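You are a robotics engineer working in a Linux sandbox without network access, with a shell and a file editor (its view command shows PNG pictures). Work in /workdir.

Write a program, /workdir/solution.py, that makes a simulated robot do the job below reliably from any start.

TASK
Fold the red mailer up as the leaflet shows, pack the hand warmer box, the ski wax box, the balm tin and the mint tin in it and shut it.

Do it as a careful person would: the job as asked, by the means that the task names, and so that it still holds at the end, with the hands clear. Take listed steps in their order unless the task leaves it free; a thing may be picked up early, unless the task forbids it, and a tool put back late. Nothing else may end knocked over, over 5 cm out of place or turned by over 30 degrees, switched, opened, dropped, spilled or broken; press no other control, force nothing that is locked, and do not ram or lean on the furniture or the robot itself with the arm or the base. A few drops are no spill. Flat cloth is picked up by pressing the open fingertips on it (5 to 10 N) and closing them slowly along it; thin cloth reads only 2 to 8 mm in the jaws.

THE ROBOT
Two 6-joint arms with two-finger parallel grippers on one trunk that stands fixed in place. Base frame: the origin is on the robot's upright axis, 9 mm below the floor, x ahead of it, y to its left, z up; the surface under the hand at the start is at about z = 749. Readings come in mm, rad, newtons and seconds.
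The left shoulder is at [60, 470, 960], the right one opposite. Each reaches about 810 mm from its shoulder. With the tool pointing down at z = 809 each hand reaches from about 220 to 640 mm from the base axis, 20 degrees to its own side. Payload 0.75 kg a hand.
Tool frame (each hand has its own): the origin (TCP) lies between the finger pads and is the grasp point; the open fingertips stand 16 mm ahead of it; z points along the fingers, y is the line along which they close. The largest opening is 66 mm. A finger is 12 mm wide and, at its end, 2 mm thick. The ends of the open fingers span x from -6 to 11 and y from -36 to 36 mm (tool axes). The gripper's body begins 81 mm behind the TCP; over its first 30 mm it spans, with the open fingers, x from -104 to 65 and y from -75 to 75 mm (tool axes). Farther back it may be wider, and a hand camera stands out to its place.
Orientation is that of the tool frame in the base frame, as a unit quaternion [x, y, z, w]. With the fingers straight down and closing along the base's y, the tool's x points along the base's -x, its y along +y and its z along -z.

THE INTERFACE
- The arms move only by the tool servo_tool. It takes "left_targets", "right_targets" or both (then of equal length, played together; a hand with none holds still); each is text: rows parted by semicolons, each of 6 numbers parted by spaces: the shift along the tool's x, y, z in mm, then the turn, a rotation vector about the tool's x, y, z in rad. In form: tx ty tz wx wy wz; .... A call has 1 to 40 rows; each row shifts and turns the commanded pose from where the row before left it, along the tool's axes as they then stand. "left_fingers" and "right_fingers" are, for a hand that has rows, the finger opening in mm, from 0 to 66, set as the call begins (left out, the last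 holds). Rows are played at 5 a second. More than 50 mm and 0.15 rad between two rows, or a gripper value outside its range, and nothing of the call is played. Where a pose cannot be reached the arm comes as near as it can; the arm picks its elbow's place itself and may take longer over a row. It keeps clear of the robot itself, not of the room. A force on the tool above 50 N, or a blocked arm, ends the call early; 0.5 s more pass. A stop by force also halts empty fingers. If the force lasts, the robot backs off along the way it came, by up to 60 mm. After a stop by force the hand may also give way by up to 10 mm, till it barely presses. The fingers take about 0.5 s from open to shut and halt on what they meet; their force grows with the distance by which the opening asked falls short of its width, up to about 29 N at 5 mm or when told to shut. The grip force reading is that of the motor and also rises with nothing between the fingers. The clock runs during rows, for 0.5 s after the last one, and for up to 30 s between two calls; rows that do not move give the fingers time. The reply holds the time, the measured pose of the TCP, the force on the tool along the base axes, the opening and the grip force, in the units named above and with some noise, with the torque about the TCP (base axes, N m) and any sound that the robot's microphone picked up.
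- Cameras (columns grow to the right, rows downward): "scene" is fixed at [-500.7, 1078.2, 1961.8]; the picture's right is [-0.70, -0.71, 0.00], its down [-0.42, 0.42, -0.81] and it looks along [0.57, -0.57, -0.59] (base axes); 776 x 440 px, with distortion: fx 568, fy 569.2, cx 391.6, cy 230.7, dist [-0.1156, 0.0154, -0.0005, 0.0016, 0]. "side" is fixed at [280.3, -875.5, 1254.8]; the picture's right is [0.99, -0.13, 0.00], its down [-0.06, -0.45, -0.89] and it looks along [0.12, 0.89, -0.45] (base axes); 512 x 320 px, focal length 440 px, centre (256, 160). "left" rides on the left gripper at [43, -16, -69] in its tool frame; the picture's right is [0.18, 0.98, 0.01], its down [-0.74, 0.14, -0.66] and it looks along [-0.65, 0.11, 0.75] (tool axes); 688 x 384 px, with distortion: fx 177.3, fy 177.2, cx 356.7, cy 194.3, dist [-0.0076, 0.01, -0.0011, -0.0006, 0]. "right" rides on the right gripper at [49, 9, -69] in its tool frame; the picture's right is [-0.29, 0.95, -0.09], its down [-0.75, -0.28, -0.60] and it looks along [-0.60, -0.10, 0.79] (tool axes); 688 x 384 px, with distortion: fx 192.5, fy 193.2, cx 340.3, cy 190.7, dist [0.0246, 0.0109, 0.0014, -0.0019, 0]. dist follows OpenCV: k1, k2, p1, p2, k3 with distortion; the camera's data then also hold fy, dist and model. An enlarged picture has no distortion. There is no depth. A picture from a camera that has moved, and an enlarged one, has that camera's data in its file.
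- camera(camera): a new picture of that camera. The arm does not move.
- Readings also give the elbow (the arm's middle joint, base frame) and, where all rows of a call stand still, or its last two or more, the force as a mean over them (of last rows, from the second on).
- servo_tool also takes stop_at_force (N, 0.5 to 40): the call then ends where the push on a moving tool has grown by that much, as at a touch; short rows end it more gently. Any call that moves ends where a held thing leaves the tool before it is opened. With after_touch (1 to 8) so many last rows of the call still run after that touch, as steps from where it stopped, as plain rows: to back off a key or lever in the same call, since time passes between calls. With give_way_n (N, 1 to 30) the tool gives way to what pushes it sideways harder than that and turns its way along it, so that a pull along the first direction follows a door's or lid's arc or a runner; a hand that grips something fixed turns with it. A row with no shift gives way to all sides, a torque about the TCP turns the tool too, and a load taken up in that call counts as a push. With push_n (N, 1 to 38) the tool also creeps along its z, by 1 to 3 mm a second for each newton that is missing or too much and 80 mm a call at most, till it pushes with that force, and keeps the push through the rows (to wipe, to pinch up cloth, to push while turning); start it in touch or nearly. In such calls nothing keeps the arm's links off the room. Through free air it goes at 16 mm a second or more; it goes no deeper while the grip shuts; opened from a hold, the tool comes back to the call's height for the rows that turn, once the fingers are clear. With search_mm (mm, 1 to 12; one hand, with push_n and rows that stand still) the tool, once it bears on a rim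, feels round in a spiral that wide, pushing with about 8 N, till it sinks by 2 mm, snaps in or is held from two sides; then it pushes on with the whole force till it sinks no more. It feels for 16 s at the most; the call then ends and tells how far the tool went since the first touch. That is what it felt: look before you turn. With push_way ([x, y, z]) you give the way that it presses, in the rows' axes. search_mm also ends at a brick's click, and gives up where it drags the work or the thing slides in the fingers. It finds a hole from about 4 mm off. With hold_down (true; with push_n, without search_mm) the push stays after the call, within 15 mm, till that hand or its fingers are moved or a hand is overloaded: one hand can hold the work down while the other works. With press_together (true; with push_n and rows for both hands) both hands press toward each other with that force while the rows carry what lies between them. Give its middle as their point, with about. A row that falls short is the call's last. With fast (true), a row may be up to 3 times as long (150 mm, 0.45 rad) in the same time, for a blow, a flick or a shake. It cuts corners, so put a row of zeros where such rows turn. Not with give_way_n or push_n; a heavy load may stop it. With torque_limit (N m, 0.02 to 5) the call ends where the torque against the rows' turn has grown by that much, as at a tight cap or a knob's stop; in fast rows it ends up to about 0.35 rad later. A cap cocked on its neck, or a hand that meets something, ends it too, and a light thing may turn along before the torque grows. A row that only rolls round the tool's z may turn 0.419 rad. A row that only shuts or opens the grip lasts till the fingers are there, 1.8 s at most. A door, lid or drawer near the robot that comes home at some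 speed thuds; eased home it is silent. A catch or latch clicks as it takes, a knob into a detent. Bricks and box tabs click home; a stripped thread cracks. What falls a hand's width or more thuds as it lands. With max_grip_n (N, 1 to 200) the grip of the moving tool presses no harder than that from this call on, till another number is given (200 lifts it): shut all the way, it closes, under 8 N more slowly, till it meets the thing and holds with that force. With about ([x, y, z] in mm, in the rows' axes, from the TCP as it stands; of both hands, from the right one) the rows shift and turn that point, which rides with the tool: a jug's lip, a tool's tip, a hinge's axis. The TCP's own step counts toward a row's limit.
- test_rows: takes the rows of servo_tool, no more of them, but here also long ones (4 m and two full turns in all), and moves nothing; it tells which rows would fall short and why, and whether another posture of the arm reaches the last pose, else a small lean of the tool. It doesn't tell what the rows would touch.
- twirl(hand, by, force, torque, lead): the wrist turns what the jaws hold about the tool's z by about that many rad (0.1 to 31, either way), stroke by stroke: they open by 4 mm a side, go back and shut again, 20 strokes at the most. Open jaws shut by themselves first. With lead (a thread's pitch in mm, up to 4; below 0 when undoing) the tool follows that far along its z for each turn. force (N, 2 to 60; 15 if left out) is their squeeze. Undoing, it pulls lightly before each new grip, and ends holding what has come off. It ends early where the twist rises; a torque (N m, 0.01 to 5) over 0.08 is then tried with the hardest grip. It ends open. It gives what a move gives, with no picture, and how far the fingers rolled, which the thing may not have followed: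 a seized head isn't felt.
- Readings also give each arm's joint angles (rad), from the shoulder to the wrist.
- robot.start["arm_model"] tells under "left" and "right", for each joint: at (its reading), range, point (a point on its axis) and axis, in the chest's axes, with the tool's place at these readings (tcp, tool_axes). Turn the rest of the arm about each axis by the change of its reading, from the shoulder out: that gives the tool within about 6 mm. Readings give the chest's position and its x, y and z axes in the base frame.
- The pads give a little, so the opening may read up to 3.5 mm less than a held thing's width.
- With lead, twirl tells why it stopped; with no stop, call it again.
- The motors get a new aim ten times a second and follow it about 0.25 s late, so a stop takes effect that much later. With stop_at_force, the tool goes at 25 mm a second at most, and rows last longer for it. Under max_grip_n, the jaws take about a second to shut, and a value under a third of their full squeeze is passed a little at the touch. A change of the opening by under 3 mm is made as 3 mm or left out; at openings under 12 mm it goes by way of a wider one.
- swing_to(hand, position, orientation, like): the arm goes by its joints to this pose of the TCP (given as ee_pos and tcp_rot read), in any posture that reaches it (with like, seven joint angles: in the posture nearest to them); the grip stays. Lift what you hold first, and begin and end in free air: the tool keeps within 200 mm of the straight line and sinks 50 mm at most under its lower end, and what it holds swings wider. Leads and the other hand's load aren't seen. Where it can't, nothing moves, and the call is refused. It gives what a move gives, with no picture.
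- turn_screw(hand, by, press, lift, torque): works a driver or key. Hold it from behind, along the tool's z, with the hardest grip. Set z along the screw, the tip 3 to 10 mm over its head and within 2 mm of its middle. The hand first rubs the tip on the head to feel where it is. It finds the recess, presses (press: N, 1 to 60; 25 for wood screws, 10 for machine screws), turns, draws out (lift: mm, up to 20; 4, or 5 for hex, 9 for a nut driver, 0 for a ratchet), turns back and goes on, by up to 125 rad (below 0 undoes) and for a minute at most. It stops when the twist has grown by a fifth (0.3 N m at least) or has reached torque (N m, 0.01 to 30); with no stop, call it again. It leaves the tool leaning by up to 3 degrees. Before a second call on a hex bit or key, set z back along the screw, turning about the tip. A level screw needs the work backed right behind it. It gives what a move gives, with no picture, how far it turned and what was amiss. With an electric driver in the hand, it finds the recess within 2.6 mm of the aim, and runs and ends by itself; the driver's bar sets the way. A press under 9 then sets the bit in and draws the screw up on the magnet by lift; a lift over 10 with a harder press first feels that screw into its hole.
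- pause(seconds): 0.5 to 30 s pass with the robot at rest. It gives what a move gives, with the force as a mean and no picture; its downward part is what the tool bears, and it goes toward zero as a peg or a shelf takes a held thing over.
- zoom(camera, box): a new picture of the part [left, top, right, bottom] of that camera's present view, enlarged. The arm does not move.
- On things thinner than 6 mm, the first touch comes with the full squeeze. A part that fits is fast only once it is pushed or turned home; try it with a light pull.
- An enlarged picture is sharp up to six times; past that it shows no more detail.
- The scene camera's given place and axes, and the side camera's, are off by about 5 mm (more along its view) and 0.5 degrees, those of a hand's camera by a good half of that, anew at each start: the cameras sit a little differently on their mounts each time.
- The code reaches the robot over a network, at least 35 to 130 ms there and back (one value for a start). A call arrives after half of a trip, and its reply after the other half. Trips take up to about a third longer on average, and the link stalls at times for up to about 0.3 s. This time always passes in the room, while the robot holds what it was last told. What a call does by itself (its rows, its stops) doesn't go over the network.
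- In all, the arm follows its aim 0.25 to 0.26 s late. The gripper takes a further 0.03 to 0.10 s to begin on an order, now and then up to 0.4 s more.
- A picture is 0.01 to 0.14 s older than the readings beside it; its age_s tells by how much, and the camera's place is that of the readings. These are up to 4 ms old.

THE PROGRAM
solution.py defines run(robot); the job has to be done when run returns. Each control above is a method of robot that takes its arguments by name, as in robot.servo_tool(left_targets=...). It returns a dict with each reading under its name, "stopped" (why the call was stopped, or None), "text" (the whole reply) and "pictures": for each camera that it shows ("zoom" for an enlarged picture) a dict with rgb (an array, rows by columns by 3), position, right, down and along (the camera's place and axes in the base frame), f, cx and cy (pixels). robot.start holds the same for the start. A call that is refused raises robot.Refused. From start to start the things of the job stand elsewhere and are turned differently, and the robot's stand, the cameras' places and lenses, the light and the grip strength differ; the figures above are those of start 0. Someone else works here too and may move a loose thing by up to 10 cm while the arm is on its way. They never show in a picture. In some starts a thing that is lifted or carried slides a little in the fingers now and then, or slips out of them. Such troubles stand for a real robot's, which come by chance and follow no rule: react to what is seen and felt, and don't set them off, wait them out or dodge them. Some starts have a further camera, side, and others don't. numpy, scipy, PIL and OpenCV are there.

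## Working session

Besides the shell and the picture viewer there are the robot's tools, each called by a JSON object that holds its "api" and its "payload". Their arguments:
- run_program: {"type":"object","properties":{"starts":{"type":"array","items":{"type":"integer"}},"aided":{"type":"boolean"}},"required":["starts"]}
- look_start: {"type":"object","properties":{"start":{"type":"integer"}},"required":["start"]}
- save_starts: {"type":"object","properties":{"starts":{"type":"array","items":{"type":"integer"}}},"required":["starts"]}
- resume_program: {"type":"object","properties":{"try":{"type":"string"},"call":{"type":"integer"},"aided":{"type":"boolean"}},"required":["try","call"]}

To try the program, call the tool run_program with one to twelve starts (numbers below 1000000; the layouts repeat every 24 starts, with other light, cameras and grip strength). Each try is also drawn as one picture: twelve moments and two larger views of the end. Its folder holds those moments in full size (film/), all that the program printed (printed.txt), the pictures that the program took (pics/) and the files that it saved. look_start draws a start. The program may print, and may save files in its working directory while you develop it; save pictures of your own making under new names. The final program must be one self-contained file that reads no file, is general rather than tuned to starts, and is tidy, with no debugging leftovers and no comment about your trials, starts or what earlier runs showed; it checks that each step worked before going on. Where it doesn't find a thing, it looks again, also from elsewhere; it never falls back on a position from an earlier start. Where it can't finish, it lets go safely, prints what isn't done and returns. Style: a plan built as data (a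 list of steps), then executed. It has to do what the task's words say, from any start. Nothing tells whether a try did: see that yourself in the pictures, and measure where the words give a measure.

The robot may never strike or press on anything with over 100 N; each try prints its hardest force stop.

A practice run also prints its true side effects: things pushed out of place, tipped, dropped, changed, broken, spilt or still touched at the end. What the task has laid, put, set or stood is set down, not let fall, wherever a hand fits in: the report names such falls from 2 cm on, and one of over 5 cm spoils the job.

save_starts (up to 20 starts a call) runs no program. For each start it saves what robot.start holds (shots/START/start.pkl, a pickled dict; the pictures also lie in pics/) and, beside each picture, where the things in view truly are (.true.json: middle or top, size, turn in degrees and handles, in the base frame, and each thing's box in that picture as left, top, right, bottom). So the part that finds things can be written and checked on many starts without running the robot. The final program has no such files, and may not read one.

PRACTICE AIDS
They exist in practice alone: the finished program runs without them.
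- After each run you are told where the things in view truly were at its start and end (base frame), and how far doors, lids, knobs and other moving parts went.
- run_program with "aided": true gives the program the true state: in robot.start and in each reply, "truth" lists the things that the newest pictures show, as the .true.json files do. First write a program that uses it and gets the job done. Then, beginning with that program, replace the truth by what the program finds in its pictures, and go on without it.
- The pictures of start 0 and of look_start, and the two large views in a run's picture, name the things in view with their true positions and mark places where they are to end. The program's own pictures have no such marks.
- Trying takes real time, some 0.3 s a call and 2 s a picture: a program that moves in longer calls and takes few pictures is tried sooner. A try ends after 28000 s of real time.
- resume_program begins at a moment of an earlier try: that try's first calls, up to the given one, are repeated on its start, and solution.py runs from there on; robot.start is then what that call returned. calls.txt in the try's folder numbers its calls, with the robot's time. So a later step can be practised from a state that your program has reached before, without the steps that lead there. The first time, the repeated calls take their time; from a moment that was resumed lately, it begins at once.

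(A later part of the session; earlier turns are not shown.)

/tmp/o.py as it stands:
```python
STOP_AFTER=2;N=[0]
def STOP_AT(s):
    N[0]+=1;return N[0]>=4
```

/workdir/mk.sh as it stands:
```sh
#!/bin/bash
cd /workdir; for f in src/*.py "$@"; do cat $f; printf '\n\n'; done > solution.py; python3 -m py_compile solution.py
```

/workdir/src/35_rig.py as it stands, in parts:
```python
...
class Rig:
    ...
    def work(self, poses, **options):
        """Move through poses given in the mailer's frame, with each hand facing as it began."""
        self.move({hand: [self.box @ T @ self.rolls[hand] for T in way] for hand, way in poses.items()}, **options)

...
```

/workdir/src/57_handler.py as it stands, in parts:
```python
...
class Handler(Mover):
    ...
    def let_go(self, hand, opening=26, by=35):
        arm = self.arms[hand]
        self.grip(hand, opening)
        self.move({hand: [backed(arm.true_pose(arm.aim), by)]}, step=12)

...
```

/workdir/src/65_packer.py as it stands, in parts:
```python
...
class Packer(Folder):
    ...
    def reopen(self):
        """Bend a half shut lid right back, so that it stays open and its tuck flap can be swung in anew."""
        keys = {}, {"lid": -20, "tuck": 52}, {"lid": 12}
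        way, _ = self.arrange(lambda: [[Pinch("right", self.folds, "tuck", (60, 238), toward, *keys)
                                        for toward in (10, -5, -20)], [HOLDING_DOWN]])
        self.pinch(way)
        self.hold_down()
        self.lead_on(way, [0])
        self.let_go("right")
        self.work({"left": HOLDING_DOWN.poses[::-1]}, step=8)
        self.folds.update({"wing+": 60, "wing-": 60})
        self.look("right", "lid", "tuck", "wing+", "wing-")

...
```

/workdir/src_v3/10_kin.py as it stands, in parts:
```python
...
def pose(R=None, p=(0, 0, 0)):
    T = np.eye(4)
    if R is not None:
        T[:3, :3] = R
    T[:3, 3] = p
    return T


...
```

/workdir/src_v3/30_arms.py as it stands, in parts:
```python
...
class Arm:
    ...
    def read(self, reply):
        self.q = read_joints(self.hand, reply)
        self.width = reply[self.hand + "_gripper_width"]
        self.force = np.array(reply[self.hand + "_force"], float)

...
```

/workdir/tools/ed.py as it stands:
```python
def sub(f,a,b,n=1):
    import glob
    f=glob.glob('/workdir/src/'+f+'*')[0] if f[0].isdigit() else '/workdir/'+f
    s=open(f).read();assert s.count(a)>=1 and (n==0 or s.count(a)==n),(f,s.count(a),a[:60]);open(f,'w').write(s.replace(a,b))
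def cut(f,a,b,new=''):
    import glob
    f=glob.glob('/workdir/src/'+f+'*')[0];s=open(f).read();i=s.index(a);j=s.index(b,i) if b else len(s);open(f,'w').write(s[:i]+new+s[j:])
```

```bash
cd /workdir; python3 - <<'E'
exec(open('/workdir/tools/ed.py').read())
sub('65','{"lid": -20, "tuck": 52}, {"lid": 12}','{"lid": -14, "tuck": 52}, {"lid": -2}')
sub('65','''        self.let_go("right")
        self.work({"left": HOLDING_DOWN.poses[::-1]}, step=8)
''','''        self.work({"left": [HOLDING_DOWN.poses[1], pose(p=(-45, -35, 15)) @ ON_WALL]}, step=8)
        self.let_go("right")
''')
E
echo "STOP_AFTER=3" > /tmp/o.py; ./mk.sh exp/dev3.py /tmp/o.py; cat > l.sh <<'E'
# l.sh RUN "STARTS" [n]: the last n looks and troubles of each start
cd /workdir; for s in $2; do echo "== $s"; grep '^#' runs/$1_start$s/log.txt | tail -n ${3:-99} | sed 's/^# //; s/ cpu[0-9]*//; s/ v[0-9]*:2 / /; s/raise_//; s/While trying to //; s/ d-\?[0-2],-\?[0-2],-\?[01]\b//' | tr -d "'" | cut -c1-150; done
E
chmod +x l.sh
```

```text
(no output)
```

{"api": "run_program", "payload": {"starts": [0,3,5,8,16,22], "aided": true}}

```text
start 0: the program ran to its end; ended at 1495 s after 788 calls; force stops 1, the hardest at 57 N; side effects: none; picture: runs/068_start0/film.png
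truly, at the start (base frame, mm): red mailer middle [394.0, -85.0, 750.0], turned -41.0 degrees; hand warmer box middle [404.0, -317.0, 758.0], turned 100.0 degrees; red mailer inside top [396.0, -82.0, 752.0], turned -41.0 degrees; ski wax box middle [573.0, -285.0, 757.0], turned 146.0 degrees; balm tin middle [561.0, 237.0, 758.0], turned -177.0 degrees; mint tin middle [317.0, 140.0, 757.0], turned 33.0 degrees; red mailer left lid wing middle [421.0, 103.0, 750.0], turned to 0.0 degrees (shut 90.0, open 0.0); red mailer left back ear middle [361.0, 48.0, 750.0], turned to 0.0 degrees (shut 90.0, open 0.0); red mailer lid middle [499.0, 35.0, 750.0], turned to -0.0 degrees (shut 90.0, open 0.0); red mailer tuck flap middle [548.0, 92.0, 750.0], turned to -0.0 degrees (shut 90.0, open 0.0); red mailer left wall top middle [277.0, 17.0, 750.0], turned to -0.0 degrees (shut 90.0, open 0.0); red mailer left outer wall middle [301.0, -5.0, 750.0], turned to -0.0 degrees (shut 90.0, open 0.0); red mailer back wall middle [447.0, -24.0, 750.0], turned to -0.0 degrees (shut 90.0, open 0.0); red mailer left inner wall middle [253.0, 37.0, 750.0], turned to -0.0 degrees (shut 90.0, open 0.0); red mailer right front ear middle [426.0, -219.0, 750.0], turned to -0.0 degrees (shut 90.0, open 0.0); red mailer front wall middle [341.0, -146.0, 750.0], turned to 0.0 degrees (shut 90.0, open 0.0)
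truly, at the end (base frame, mm): red mailer middle [348.0, 8.0, 750.0], turned -96.0 degrees; hand warmer box middle [355.0, 32.0, 761.0], turned -6.0 degrees; red mailer inside top [352.0, 7.0, 752.0], turned -96.0 degrees; ski wax box middle [347.0, -26.0, 760.0], turned 173.0 degrees; balm tin middle [356.0, 35.0, 780.0], turned 144.0 degrees; mint tin middle [350.0, -24.0, 777.0], turned 174.0 degrees; red mailer tuck flap middle [401.0, 2.0, 934.0], turned to -0.0 degrees (shut 90.0, open 0.0); red mailer right lid wing middle [388.0, -101.0, 859.0], turned to 1.2 degrees (shut 90.0, open 0.0); red mailer lid middle [400.0, 2.0, 858.0], turned to 0.3 degrees (shut 90.0, open 0.0); red mailer right wall top middle [338.0, -82.0, 809.0], turned to 88.0 degrees (shut 90.0, open 0.0); red mailer right back ear middle [367.0, -85.0, 778.0], turned to 89.4 degrees (shut 90.0, open 0.0); red mailer right outer wall middle [338.0, -85.0, 780.0], turned to 89.5 degrees (shut 90.0, open 0.0); red mailer right inner wall middle [338.0, -78.0, 780.0], turned to 91.3 degrees (shut 90.0, open 0.0); red mailer back wall middle [400.0, 2.0, 780.0], turned to 89.4 degrees (shut 90.0, open 0.0); red mailer right front ear middle [309.0, -79.0, 778.0], turned to 89.4 degrees (shut 90.0, open 0.0); red mailer left lid wing middle [412.0, 104.0, 859.0], turned to 0.4 degrees (shut 90.0, open 0.0)
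truly, parts that move: red mailer left lid wing turns from 90 (shut) to 0 (open) degrees: 0 at the start, 0 to 0.4 on the way, 0.4 at the end; red mailer left back ear turns from 90 (shut) to 0 (open) degrees: 0 at the start, -1.4 to 133.4 on the way, 89.4 at the end; red mailer lid turns from 90 (shut) to 0 (open) degrees: -0 at the start, -0.2 to 0.6 on the way, 0.3 at the end; red mailer tuck flap turns from 90 (shut) to 0 (open) degrees: -0 at the start, -0 to -0 on the way, -0 at the end; red mailer left wall top turns from 90 (shut) to 0 (open) degrees: -0 at the start, -0 to 103.8 on the way, 94.9 at the end; red mailer left outer wall turns from 90 (shut) to 0 (open) degrees: -0 at the start, -0 to 90.4 on the way, 89.5 at the end; red mailer back wall turns from 90 (shut) to 0 (open) degrees: -0 at the start, -0 to 136 on the way, 89.4 at the end; red mailer left inner wall turns from 90 (shut) to 0 (open) degrees: -0 at the start, -0 to 100.6 on the way, 84.4 at the end

start 3: the program ran to its end; ended at 1831 s after 967 calls; force stops 0; side effects: none; picture: runs/068_start3/film.png
truly, at the start (base frame, mm): red mailer middle [483.0, 46.0, 751.0], turned 85.0 degrees; hand warmer box middle [420.0, -251.0, 758.0], turned 152.0 degrees; red mailer inside top [479.0, 47.0, 753.0], turned 85.0 degrees; ski wax box middle [417.0, 305.0, 758.0], turned 141.0 degrees; balm tin middle [361.0, 265.0, 759.0], turned -19.0 degrees; mint tin middle [317.0, -225.0, 758.0], turned -15.0 degrees; red mailer right back ear middle [415.0, 166.0, 751.0], turned to 0.0 degrees (shut 90.0, open 0.0); red mailer right lid wing middle [334.0, 164.0, 751.0], turned to 0.0 degrees (shut 90.0, open 0.0); red mailer right outer wall middle [494.0,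 168.0, 751.0], turned to -0.0 degrees (shut 90.0, open 0.0); red mailer right wall top middle [498.0, 200.0, 751.0], turned to -0.0 degrees (shut 90.0, open 0.0); red mailer back wall middle [403.0, 54.0, 751.0], turned to -0.0 degrees (shut 90.0, open 0.0); red mailer lid middle [324.0, 61.0, 751.0], turned to -0.0 degrees (shut 90.0, open 0.0); red mailer right inner wall middle [500.0, 232.0, 751.0], turned to -0.0 degrees (shut 90.0, open 0.0); red mailer tuck flap middle [249.0, 68.0, 751.0], turned to -0.0 degrees (shut 90.0, open 0.0); red mailer left lid wing middle [314.0, -41.0, 751.0], turned to 0.0 degrees (shut 90.0, open 0.0); red mailer left back ear middle [394.0, -58.0, 751.0], turned to 0.0 degrees (shut 90.0, open 0.0)
truly, at the end (base frame, mm): red mailer middle [408.0, -19.0, 751.0], turned -99.0 degrees; hand warmer box middle [416.0, 8.0, 761.0], turned -11.0 degrees; red mailer inside top [412.0, -20.0, 753.0], turned -99.0 degrees; ski wax box middle [405.0, -50.0, 761.0], turned 171.0 degrees; balm tin middle [415.0, 10.0, 780.0], turned -168.0 degrees; mint tin middle [402.0, -52.0, 778.0], turned 171.0 degrees; red mailer right lid wing middle [428.0, -118.0, 860.0], turned to 55.8 degrees (shut 90.0, open 0.0); red mailer right wall top middle [394.0, -108.0, 810.0], turned to 81.7 degrees (shut 90.0, open 0.0); red mailer right outer wall middle [393.0, -112.0, 781.0], turned to 89.6 degrees (shut 90.0, open 0.0); red mailer right front ear middle [365.0, -103.0, 779.0], turned to 89.4 degrees (shut 90.0, open 0.0); red mailer right inner wall middle [394.0, -105.0, 782.0], turned to 97.5 degrees (shut 90.0, open 0.0); red mailer right back ear middle [422.0, -113.0, 779.0], turned to 89.4 degrees (shut 90.0, open 0.0); red mailer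 left lid wing middle [458.0, 68.0, 860.0], turned to 56.1 degrees (shut 90.0, open 0.0); red mailer left wall top middle [423.0, 70.0, 809.0], turned to 94.8 degrees (shut 90.0, open 0.0); red mailer left front ear middle [394.0, 74.0, 779.0], turned to 89.4 degrees (shut 90.0, open 0.0); red mailer tuck flap middle [440.0, -24.0, 923.0], turned to 58.0 degrees (shut 90.0, open 0.0)
truly, parts that move: red mailer right back ear turns from 90 (shut) to 0 (open) degrees: 0 at the start, -0.3 to 131.8 on the way, 89.4 at the end; red mailer right lid wing turns from 90 (shut) to 0 (open) degrees: 0 at the start, 0 to 110.5 on the way, 55.8 at the end; red mailer right outer wall turns from 90 (shut) to 0 (open) degrees: -0 at the start, -0.5 to 90.6 on the way, 89.6 at the end; red mailer right wall top turns from 90 (shut) to 0 (open) degrees: -0 at the start, -0.1 to 102.6 on the way, 81.7 at the end; red mailer back wall turns from 90 (shut) to 0 (open) degrees: -0 at the start, -0.1 to 135.9 on the way, 89.7 at the end; red mailer lid turns from 90 (shut) to 0 (open) degrees: -0 at the start, -1.6 to 1.4 on the way, -0.8 at the end; red mailer right inner wall turns from 90 (shut) to 0 (open) degrees: -0 at the start, -0.1 to 110.2 on the way, 97.5 at the end; red mailer tuck flap turns from 90 (shut) to 0 (open) degrees: -0 at the start, -0 to 113.7 on the way, 58 at the end

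start 5: the program ran to its end; ended at 2060 s after 1086 calls; force stops 0; side effects: none; picture: runs/068_start5/film.png
truly, at the start (base frame, mm): red mailer middle [324.0, 19.0, 746.0], turned -79.0 degrees; hand warmer box middle [589.0, -208.0, 752.0], turned -122.0 degrees; red mailer inside top [328.0, 20.0, 747.0], turned -79.0 degrees; ski wax box middle [378.0, 308.0, 753.0], turned -149.0 degrees; balm tin middle [228.0, 253.0, 753.0], turned 87.0 degrees; mint tin middle [310.0, -273.0, 752.0], turned 116.0 degrees; red mailer right wall top middle [353.0, -133.0, 746.0], turned to -0.0 degrees (shut 90.0, open 0.0); red mailer right outer wall middle [347.0, -101.0, 746.0], turned to -0.0 degrees (shut 90.0, open 0.0); red mailer right inner wall middle [359.0, -164.0, 746.0], turned to -0.0 degrees (shut 90.0, open 0.0); red mailer right front ear middle [267.0, -106.0, 746.0], turned to -0.0 degrees (shut 90.0, open 0.0); red mailer right back ear middle [423.0, -76.0, 746.0], turned to 0.0 degrees (shut 90.0, open 0.0); red mailer front wall middle [245.0, 4.0, 746.0], turned to 0.0 degrees (shut 90.0, open 0.0); red mailer left wall top middle [295.0, 171.0, 746.0], turned to -0.0 degrees (shut 90.0, open 0.0); red mailer left outer wall middle [301.0, 140.0, 746.0], turned to -0.0 degrees (shut 90.0, open 0.0); red mailer left inner wall middle [289.0, 202.0, 746.0], turned to -0.0 degrees (shut 90.0, open 0.0); red mailer left back ear middle [381.0, 144.0, 746.0], turned to 0.0 degrees (shut 90.0, open 0.0)
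truly, at the end (base frame, mm): red mailer middle [467.0, -25.0, 746.0], turned -110.0 degrees; hand warmer box middle [482.0, 6.0, 755.0], turned -20.0 degrees; red mailer inside top [471.0, -27.0, 747.0], turned -110.0 degrees; ski wax box middle [463.0, -58.0, 756.0], turned 161.0 degrees; balm tin middle [503.0, 7.0, 772.0], turned -101.0 degrees; mint tin middle [468.0, -63.0, 773.0], turned -22.0 degrees; leaflet middle [655.0, 332.0, 877.0], turned -72.0 degrees; red mailer right wall top middle [437.0, -110.0, 804.0], turned to 93.4 degrees (shut 90.0, open 0.0); red mailer right outer wall middle [435.0, -113.0, 775.0], turned to 89.5 degrees (shut 90.0, open 0.0); red mailer right front ear middle [409.0, -100.0, 774.0], turned to 89.4 degrees (shut 90.0, open 0.0); red mailer right back ear middle [463.0, -120.0, 773.0], turned to 89.5 degrees (shut 90.0, open 0.0); red mailer right inner wall middle [438.0, -107.0, 775.0], turned to 85.9 degrees (shut 90.0, open 0.0); red mailer right lid wing middle [440.0, -103.0, 780.0], turned to 88.9 degrees (shut 90.0, open 0.0); red mailer left front ear middle [470.0, 69.0, 774.0], turned to 89.4 degrees (shut 90.0, open 0.0); red mailer left wall top middle [498.0, 59.0, 803.0], turned to 94.8 degrees (shut 90.0, open 0.0)
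truly, parts that move: red mailer right wall top turns from 90 (shut) to 0 (open) degrees: -0 at the start, -0 to 100.5 on the way, 93.4 at the end; red mailer right outer wall turns from 90 (shut) to 0 (open) degrees: -0 at the start, -0 to 90.4 on the way, 89.5 at the end; red mailer right inner wall turns from 90 (shut) to 0 (open) degrees: -0 at the start, -0 to 108.1 on the way, 85.9 at the end; red mailer right front ear turns from 90 (shut) to 0 (open) degrees: -0 at the start, -24.1 to 151.9 on the way, 89.4 at the end; red mailer right back ear turns from 90 (shut) to 0 (open) degrees: 0 at the start, -0.9 to 131.7 on the way, 89.5 at the end; red mailer front wall turns from 90 (shut) to 0 (open) degrees: 0 at the start, -0.1 to 146.8 on the way, 89.2 at the end; red mailer left wall top turns from 90 (shut) to 0 (open) degrees: -0 at the start, -0 to 99.7 on the way, 94.8 at the end; red mailer left outer wall turns from 90 (shut) to 0 (open) degrees: -0 at the start, -1.8 to 90.4 on the way, 89.5 at the end

start 8: the program ran to its end; ended at 1875 s after 977 calls; force stops 0; side effects: none; picture: runs/068_start8/film.png
truly, at the start (base frame, mm): red mailer middle [418.0, 45.0, 733.0], turned 154.0 degrees; hand warmer box middle [248.0, 269.0, 741.0], turned -88.0 degrees; red mailer inside top [416.0, 42.0, 735.0], turned 154.0 degrees; ski wax box middle [503.0, -327.0, 741.0], turned 179.0 degrees; balm tin middle [425.0, 207.0, 741.0], turned -140.0 degrees; mint tin middle [333.0, -374.0, 740.0], turned -142.0 degrees; red mailer tuck flap middle [314.0, -165.0, 733.0], turned to -0.0 degrees (shut 90.0, open 0.0); red mailer right front ear middle [352.0, 166.0, 733.0], turned to -0.0 degrees (shut 90.0, open 0.0);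 red mailer left lid wing middle [439.0, -144.0, 733.0], turned to 0.0 degrees (shut 90.0, open 0.0); red mailer lid middle [347.0, -98.0, 733.0], turned to -0.0 degrees (shut 90.0, open 0.0); red mailer front wall middle [454.0, 117.0, 733.0], turned to 0.0 degrees (shut 90.0, open 0.0); red mailer right outer wall middle [308.0, 100.0, 733.0], turned to -0.0 degrees (shut 90.0, open 0.0); red mailer right wall top middle [279.0, 114.0, 733.0], turned to -0.0 degrees (shut 90.0, open 0.0); red mailer right inner wall middle [251.0, 128.0, 733.0], turned to -0.0 degrees (shut 90.0, open 0.0); red mailer left back ear middle [484.0, -75.0, 733.0], turned to 0.0 degrees (shut 90.0, open 0.0); red mailer back wall middle [382.0, -27.0, 733.0], turned to -0.0 degrees (shut 90.0, open 0.0)
truly, at the end (base frame, mm): red mailer middle [417.0, -20.0, 733.0], turned -103.0 degrees; hand warmer box middle [427.0, 4.0, 744.0], turned -13.0 degrees; red mailer inside top [421.0, -20.0, 735.0], turned -103.0 degrees; ski wax box middle [413.0, -53.0, 744.0], turned -13.0 degrees; balm tin middle [428.0, 5.0, 762.0], turned -168.0 degrees; mint tin middle [410.0, -56.0, 762.0], turned -13.0 degrees; red mailer tuck flap middle [447.0, -26.0, 904.0], turned to 58.2 degrees (shut 90.0, open 0.0); red mailer lid middle [468.0, -31.0, 841.0], turned to 0.0 degrees (shut 90.0, open 0.0); red mailer left lid wing middle [472.0, 64.0, 841.0], turned to 56.3 degrees (shut 90.0, open 0.0); red mailer right lid wing middle [430.0, -119.0, 841.0], turned to 55.8 degrees (shut 90.0, open 0.0); red mailer left wall top middle [438.0, 68.0, 791.0], turned to 94.8 degrees (shut 90.0, open 0.0); red mailer front wall middle [367.0, -8.0, 762.0], turned to 89.4 degrees (shut 90.0, open 0.0);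 red mailer right wall top middle [397.0, -108.0, 791.0], turned to 86.6 degrees (shut 90.0, open 0.0); red mailer left front ear middle [409.0, 75.0, 761.0], turned to 89.4 degrees (shut 90.0, open 0.0); red mailer left inner wall middle [437.0, 65.0, 762.0], turned to 84.4 degrees (shut 90.0, open 0.0); red mailer left outer wall middle [438.0, 72.0, 762.0], turned to 89.5 degrees (shut 90.0, open 0.0)
truly, parts that move: red mailer tuck flap turns from 90 (shut) to 0 (open) degrees: -0 at the start, -0 to 114.1 on the way, 58.2 at the end; red mailer right front ear turns from 90 (shut) to 0 (open) degrees: -0 at the start, -15.4 to 146.7 on the way, 89.4 at the end; red mailer left lid wing turns from 90 (shut) to 0 (open) degrees: 0 at the start, 0 to 111.1 on the way, 56.3 at the end; red mailer lid turns from 90 (shut) to 0 (open) degrees: -0 at the start, -1.4 to 2.8 on the way, 0 at the end; red mailer front wall turns from 90 (shut) to 0 (open) degrees: 0 at the start, 0 to 143.9 on the way, 89.4 at the end; red mailer right outer wall turns from 90 (shut) to 0 (open) degrees: -0 at the start, -0 to 90.4 on the way, 89.5 at the end; red mailer right wall top turns from 90 (shut) to 0 (open) degrees: -0 at the start, -0.1 to 102.5 on the way, 86.6 at the end; red mailer right inner wall turns from 90 (shut) to 0 (open) degrees: -0 at the start, -0 to 105.1 on the way, 92.7 at the end

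start 16: the program ran to its end; ended at 441 s after 295 calls; force stops 0; side effects: none; picture: runs/068_start16/film.png
truly, at the start (base frame, mm): red mailer middle [315.0, -32.0, 733.0], turned -66.0 degrees; hand warmer box middle [335.0, 385.0, 740.0], turned -29.0 degrees; red mailer inside top [319.0, -31.0, 735.0], turned -66.0 degrees; ski wax box middle [444.0, -364.0, 741.0], turned -51.0 degrees; balm tin middle [597.0, -126.0, 740.0], turned -103.0 degrees; mint tin middle [362.0, 194.0, 740.0], turned 164.0 degrees; red mailer right outer wall middle [365.0, -144.0, 733.0], turned to -0.0 degrees (shut 90.0, open 0.0); red mailer right front ear middle [289.0, -167.0, 733.0], turned to -0.0 degrees (shut 90.0, open 0.0); red mailer right wall top middle [379.0, -173.0, 733.0], turned to -0.0 degrees (shut 90.0, open 0.0); red mailer right back ear middle [433.0, -102.0, 733.0], turned to 0.0 degrees (shut 90.0, open 0.0); red mailer front wall middle [242.0, -65.0, 733.0], turned to 0.0 degrees (shut 90.0, open 0.0); red mailer right inner wall middle [392.0, -202.0, 733.0], turned to -0.0 degrees (shut 90.0, open 0.0); red mailer back wall middle [389.0, 1.0, 733.0], turned to -0.0 degrees (shut 90.0, open 0.0); red mailer right lid wing middle [503.0, -61.0, 733.0], turned to 0.0 degrees (shut 90.0, open 0.0); red mailer lid middle [461.0, 33.0, 733.0], turned to -0.0 degrees (shut 90.0, open 0.0); red mailer left outer wall middle [265.0, 80.0, 733.0], turned to -0.0 degrees (shut 90.0, open 0.0)
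truly, at the end (base frame, mm): red mailer middle [446.0, -32.0, 733.0], turned -79.0 degrees; hand warmer box middle [335.0, 385.0, 740.0], turned -29.0 degrees; red mailer inside top [450.0, -31.0, 735.0], turned -79.0 degrees; ski wax box middle [392.0, -414.0, 741.0], turned 180.0 degrees; balm tin middle [494.0, -416.0, 740.0], turned -103.0 degrees; mint tin middle [463.0, 407.0, 740.0], turned 178.0 degrees; red mailer right front ear middle [390.0, -156.0, 740.0], turned to 17.5 degrees (shut 90.0, open 0.0); red mailer right outer wall middle [470.0, -152.0, 733.0], turned to 0.1 degrees (shut 90.0, open 0.0); red mailer right wall top middle [476.0, -183.0, 733.0], turned to -0.1 degrees (shut 90.0, open 0.0); red mailer right inner wall middle [483.0, -214.0, 733.0], turned to -0.0 degrees (shut 90.0, open 0.0); red mailer front wall middle [367.0, -47.0, 733.0], turned to -0.0 degrees (shut 90.0, open 0.0); red mailer right back ear middle [546.0, -126.0, 733.0], turned to 0.2 degrees (shut 90.0, open 0.0); red mailer back wall middle [525.0, -16.0, 733.0], turned to 0.0 degrees (shut 90.0, open 0.0); red mailer left front ear middle [346.0, 63.0, 733.0], turned to 0.5 degrees (shut 90.0, open 0.0); red mailer left outer wall middle [422.0, 89.0, 733.0], turned to 0.3 degrees (shut 90.0, open 0.0); red mailer right lid wing middle [623.0, -101.0, 733.0], turned to 0.1 degrees (shut 90.0, open 0.0)
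truly, parts that move: red mailer right outer wall turns from 90 (shut) to 0 (open) degrees: -0 at the start, -0 to 0.4 on the way, 0.1 at the end; red mailer right front ear turns from 90 (shut) to 0 (open) degrees: -0 at the start, -0 to 54.3 on the way, 17.5 at the end; red mailer right wall top turns from 90 (shut) to 0 (open) degrees: -0 at the start, -0.1 to -0 on the way, -0.1 at the end; red mailer right back ear turns from 90 (shut) to 0 (open) degrees: 0 at the start, 0 to 0.2 on the way, 0.2 at the end; red mailer front wall turns from 90 (shut) to 0 (open) degrees: 0 at the start, -0.4 to 0.9 on the way, -0 at the end; red mailer right inner wall turns from 90 (shut) to 0 (open) degrees: -0 at the start, -0.1 to -0 on the way, -0 at the end; red mailer back wall turns from 90 (shut) to 0 (open) degrees: -0 at the start, -0 to 0.1 on the way, 0 at the end; red mailer right lid wing turns from 90 (shut) to 0 (open) degrees: 0 at the start, 0 to 0.1 on the way, 0.1 at the end

start 22: the program ran to its end; ended at 494 s after 296 calls; force stops 0; side effects: none; picture: runs/068_start22/film.png
truly, at the start (base frame, mm): red mailer middle [445.0, -32.0, 749.0], turned 108.0 degrees; hand warmer box middle [353.0, 248.0, 756.0], turned -103.0 degrees; red mailer inside top [441.0, -33.0, 751.0], turned 108.0 degrees; ski wax box middle [617.0, -139.0, 757.0], turned 48.0 degrees; balm tin middle [431.0, 345.0, 757.0], turned 101.0 degrees; mint tin middle [356.0, -359.0, 756.0], turned -155.0 degrees; red mailer left back ear middle [404.0, -164.0, 749.0], turned to 0.0 degrees (shut 90.0, open 0.0); red mailer left lid wing middle [325.0, -180.0, 749.0], turned to 0.0 degrees (shut 90.0, open 0.0); red mailer left outer wall middle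 [483.0, -149.0, 749.0], turned to -0.0 degrees (shut 90.0, open 0.0); red mailer left wall top middle [493.0, -179.0, 749.0], turned to -0.0 degrees (shut 90.0, open 0.0); red mailer back wall middle [368.0, -57.0, 749.0], turned to -0.0 degrees (shut 90.0, open 0.0); red mailer left inner wall middle [502.0, -209.0, 749.0], turned to -0.0 degrees (shut 90.0, open 0.0); red mailer lid middle [293.0, -82.0, 749.0], turned to -0.0 degrees (shut 90.0, open 0.0); red mailer right back ear middle [335.0, 50.0, 749.0], turned to 0.0 degrees (shut 90.0, open 0.0); red mailer right wall top middle [397.0, 115.0, 749.0], turned to -0.0 degrees (shut 90.0, open 0.0); red mailer right inner wall middle [387.0, 145.0, 749.0], turned to -0.0 degrees (shut 90.0, open 0.0)
truly, at the end (base frame, mm): red mailer middle [364.0, -56.0, 749.0], turned -122.0 degrees; hand warmer box middle [493.0, 415.0, 756.0], turned 1.0 degrees; red mailer inside top [367.0, -58.0, 751.0], turned -122.0 degrees; ski wax box middle [467.0, -403.0, 757.0], turned 1.0 degrees; balm tin middle [392.0, 414.0, 757.0], turned 33.0 degrees; mint tin middle [356.0, -359.0, 756.0], turned -155.0 degrees; red mailer left front ear middle [357.0, 81.0, 754.0], turned to 11.2 degrees (shut 90.0, open 0.0); red mailer left outer wall middle [429.0, 48.0, 749.0], turned to 0.0 degrees (shut 90.0, open 0.0); red mailer left wall top middle [447.0, 75.0, 749.0], turned to -0.0 degrees (shut 90.0, open 0.0); red mailer left inner wall middle [464.0, 102.0, 749.0], turned to 0.0 degrees (shut 90.0, open 0.0); red mailer front wall middle [296.0, -13.0, 749.0], turned to -0.0 degrees (shut 90.0, open 0.0); red mailer left back ear middle [491.0, -3.0, 754.0], turned to 11.5 degrees (shut 90.0, open 0.0); red mailer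 back wall middle [432.0, -99.0, 749.0], turned to -0.0 degrees (shut 90.0, open 0.0); red mailer right front ear middle [237.0, -108.0, 750.0], turned to 0.9 degrees (shut 90.0, open 0.0); red mailer left lid wing middle [554.0, -54.0, 749.0], turned to 0.1 degrees (shut 90.0, open 0.0); red mailer right outer wall middle [299.0, -159.0, 749.0], turned to -0.0 degrees (shut 90.0, open 0.0)
truly, parts that move: red mailer left back ear turns from 90 (shut) to 0 (open) degrees: 0 at the start, 0 to 54.1 on the way, 11.5 at the end; red mailer left lid wing turns from 90 (shut) to 0 (open) degrees: 0 at the start, 0 to 0.2 on the way, 0.1 at the end; red mailer left outer wall turns from 90 (shut) to 0 (open) degrees: -0 at the start, -0 to 0.2 on the way, 0 at the end; red mailer left wall top turns from 90 (shut) to 0 (open) degrees: -0 at the start, -0 to -0 on the way, -0 at the end; red mailer back wall turns from 90 (shut) to 0 (open) degrees: -0 at the start, -0 to 0.4 on the way, -0 at the end; red mailer left inner wall turns from 90 (shut) to 0 (open) degrees: -0 at the start, -0 to -0 on the way, 0 at the end; red mailer lid turns from 90 (shut) to 0 (open) degrees: -0 at the start, -0 to 1.4 on the way, 0 at the end; red mailer right back ear turns from 90 (shut) to 0 (open) degrees: 0 at the start, 0 to 0.8 on the way, 0.8 at the end
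```

```bash
cd /workdir && ./l.sh 068 "0 3 5 8 16 22" 8
```

```text
== 0
pack c680 t1292 (394 -18 -98) 
pack c706 t1341 v109:3 (394 -18 -98) i-=90/84
pack c729 t1386 v113:3 (396 -18 -98) d0,3,0 i-=90/84
pack c767 t1459 v118:3 (395 -18 -98) i-=90/84
shift c786 t1492 (351 8 -97) 
## fold the tuck flap and the lids wings: the right arm cannot swing there: it found no way there; nothing moved.
## at [(fold_flaps, 1767), (pinch, 1382), (begin, 631), (travel, 556), (swing, 514)] c788
## stop
== 3
pack c823 t1511 v123:3 (384 -30 -99) t+=90/82 i+=90/98 i-=90/84
shift c855 t1579 v127:6 (358 -2 -96) t+=90/82 i+=90/98 i-=90/84
fold_flaps c905 t1690 v134:5 (363 -3 -96) tuck=58 t+=90/82 i+=90/98 w+=60/56 i-=90/84 w-=57
shift c940 t1765 v140:7 (412 -22 -101) d2,7,-2 t+=90/82 i+=90/98 i-=90/84
## shut the lid: the mailers shape cannot be made out.
## at [(shut, 1837), (tuck_wings, 1813), (arrange, 1528), (shift, 1488), (look, 1994), (look, 1038)] c940
recover c966 t1824 v147:7 (412 -22 -101) d2,7,-2 t+=90/82 i+=90/98 i-=90/84
## Not done: shut the lid.
== 5
## at [(shut, 1837), (tuck_wings, 1813), (arrange, 1528), (shift, 1488), (look, 1994), (look, 1038)] c847
recover c866 t1625 v135:5 (476 -25 -105) 
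shut c929 t1744 v141:5 (509 19 -143) lid=9 tuck=71 i+=90/84 w+=43 i-=90/85 w-=62
shift c959 t1805 v147:5 (426 -30 -120) i+=90/84
shift c992 t1872 v153:6 (473 -51 -103) 
shut c1062 t2003 v160:6 (470 -20 -110) lid=83 tuck=110/95 w+=89 i-=90/84 w-=92/89
shut c1085 t2055 (471 -22 -110) lid=109/91 tuck=90 w+=89 w-=92
## The mailer is folded, packed and shut.
== 8
pack c819 t1556 v135:5 (400 -22 -94) d0,5,0 i-=90/84
pack c859 t1633 v141:7 (397 -22 -94) i-=90/84
pack c890 t1691 v149:5 (397 -21 -94) i-=90/84
fold_flaps c941 t1804 v155:6 (402 -20 -95) d-1,4,0 tuck=58 w+=57 i-=90/84 w-=58
shift c977 t1875 v162:7 (422 -21 -102) d-1,6,1 i-=90/84
## shut the lid: the mailers shape cannot be made out.
## at [(shut, 1837), (tuck_wings, 1813), (arrange, 1528), (shift, 1488), (look, 1994), (look, 1038)] c977
## stop
== 16
## fold the front wall up: the fingers missed the card.
## at [(front, 1572), (lift_wall, 1559), (lead_by_ear, 1547), (fold, 1404), (pinch, 1388)] c240
recover c253 t384 (433 -36 -74) fe+=18
shift c271 t406 (422 -51 -73) fe+=26
shift c288 t429 (441 -42 -77) fe+=26
## fold the front wall up: the fingers missed the card.
## at [(front, 1572), (lift_wall, 1559), (lead_by_ear, 1547), (fold, 1404), (pinch, 1388)] c295
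## stop
== 22
recover c252 t420 (365 -21 -127) be-=12
crank c271 t453 (364 -20 -127) fe-=24
## fold the front wall up: the fingers missed the card.
## at [(front, 1572), (lift_wall, 1559), (lead_by_ear, 1547), (fold, 1404), (pinch, 1388)] c278
recover c289 t480 (365 -40 -125) fe-=14
## fold the front wall up: the fingers missed the card.
## at [(front, 1572), (lift_wall, 1559), (lead_by_ear, 1547), (fold, 1404), (pinch, 1388)] c296
## stop
```

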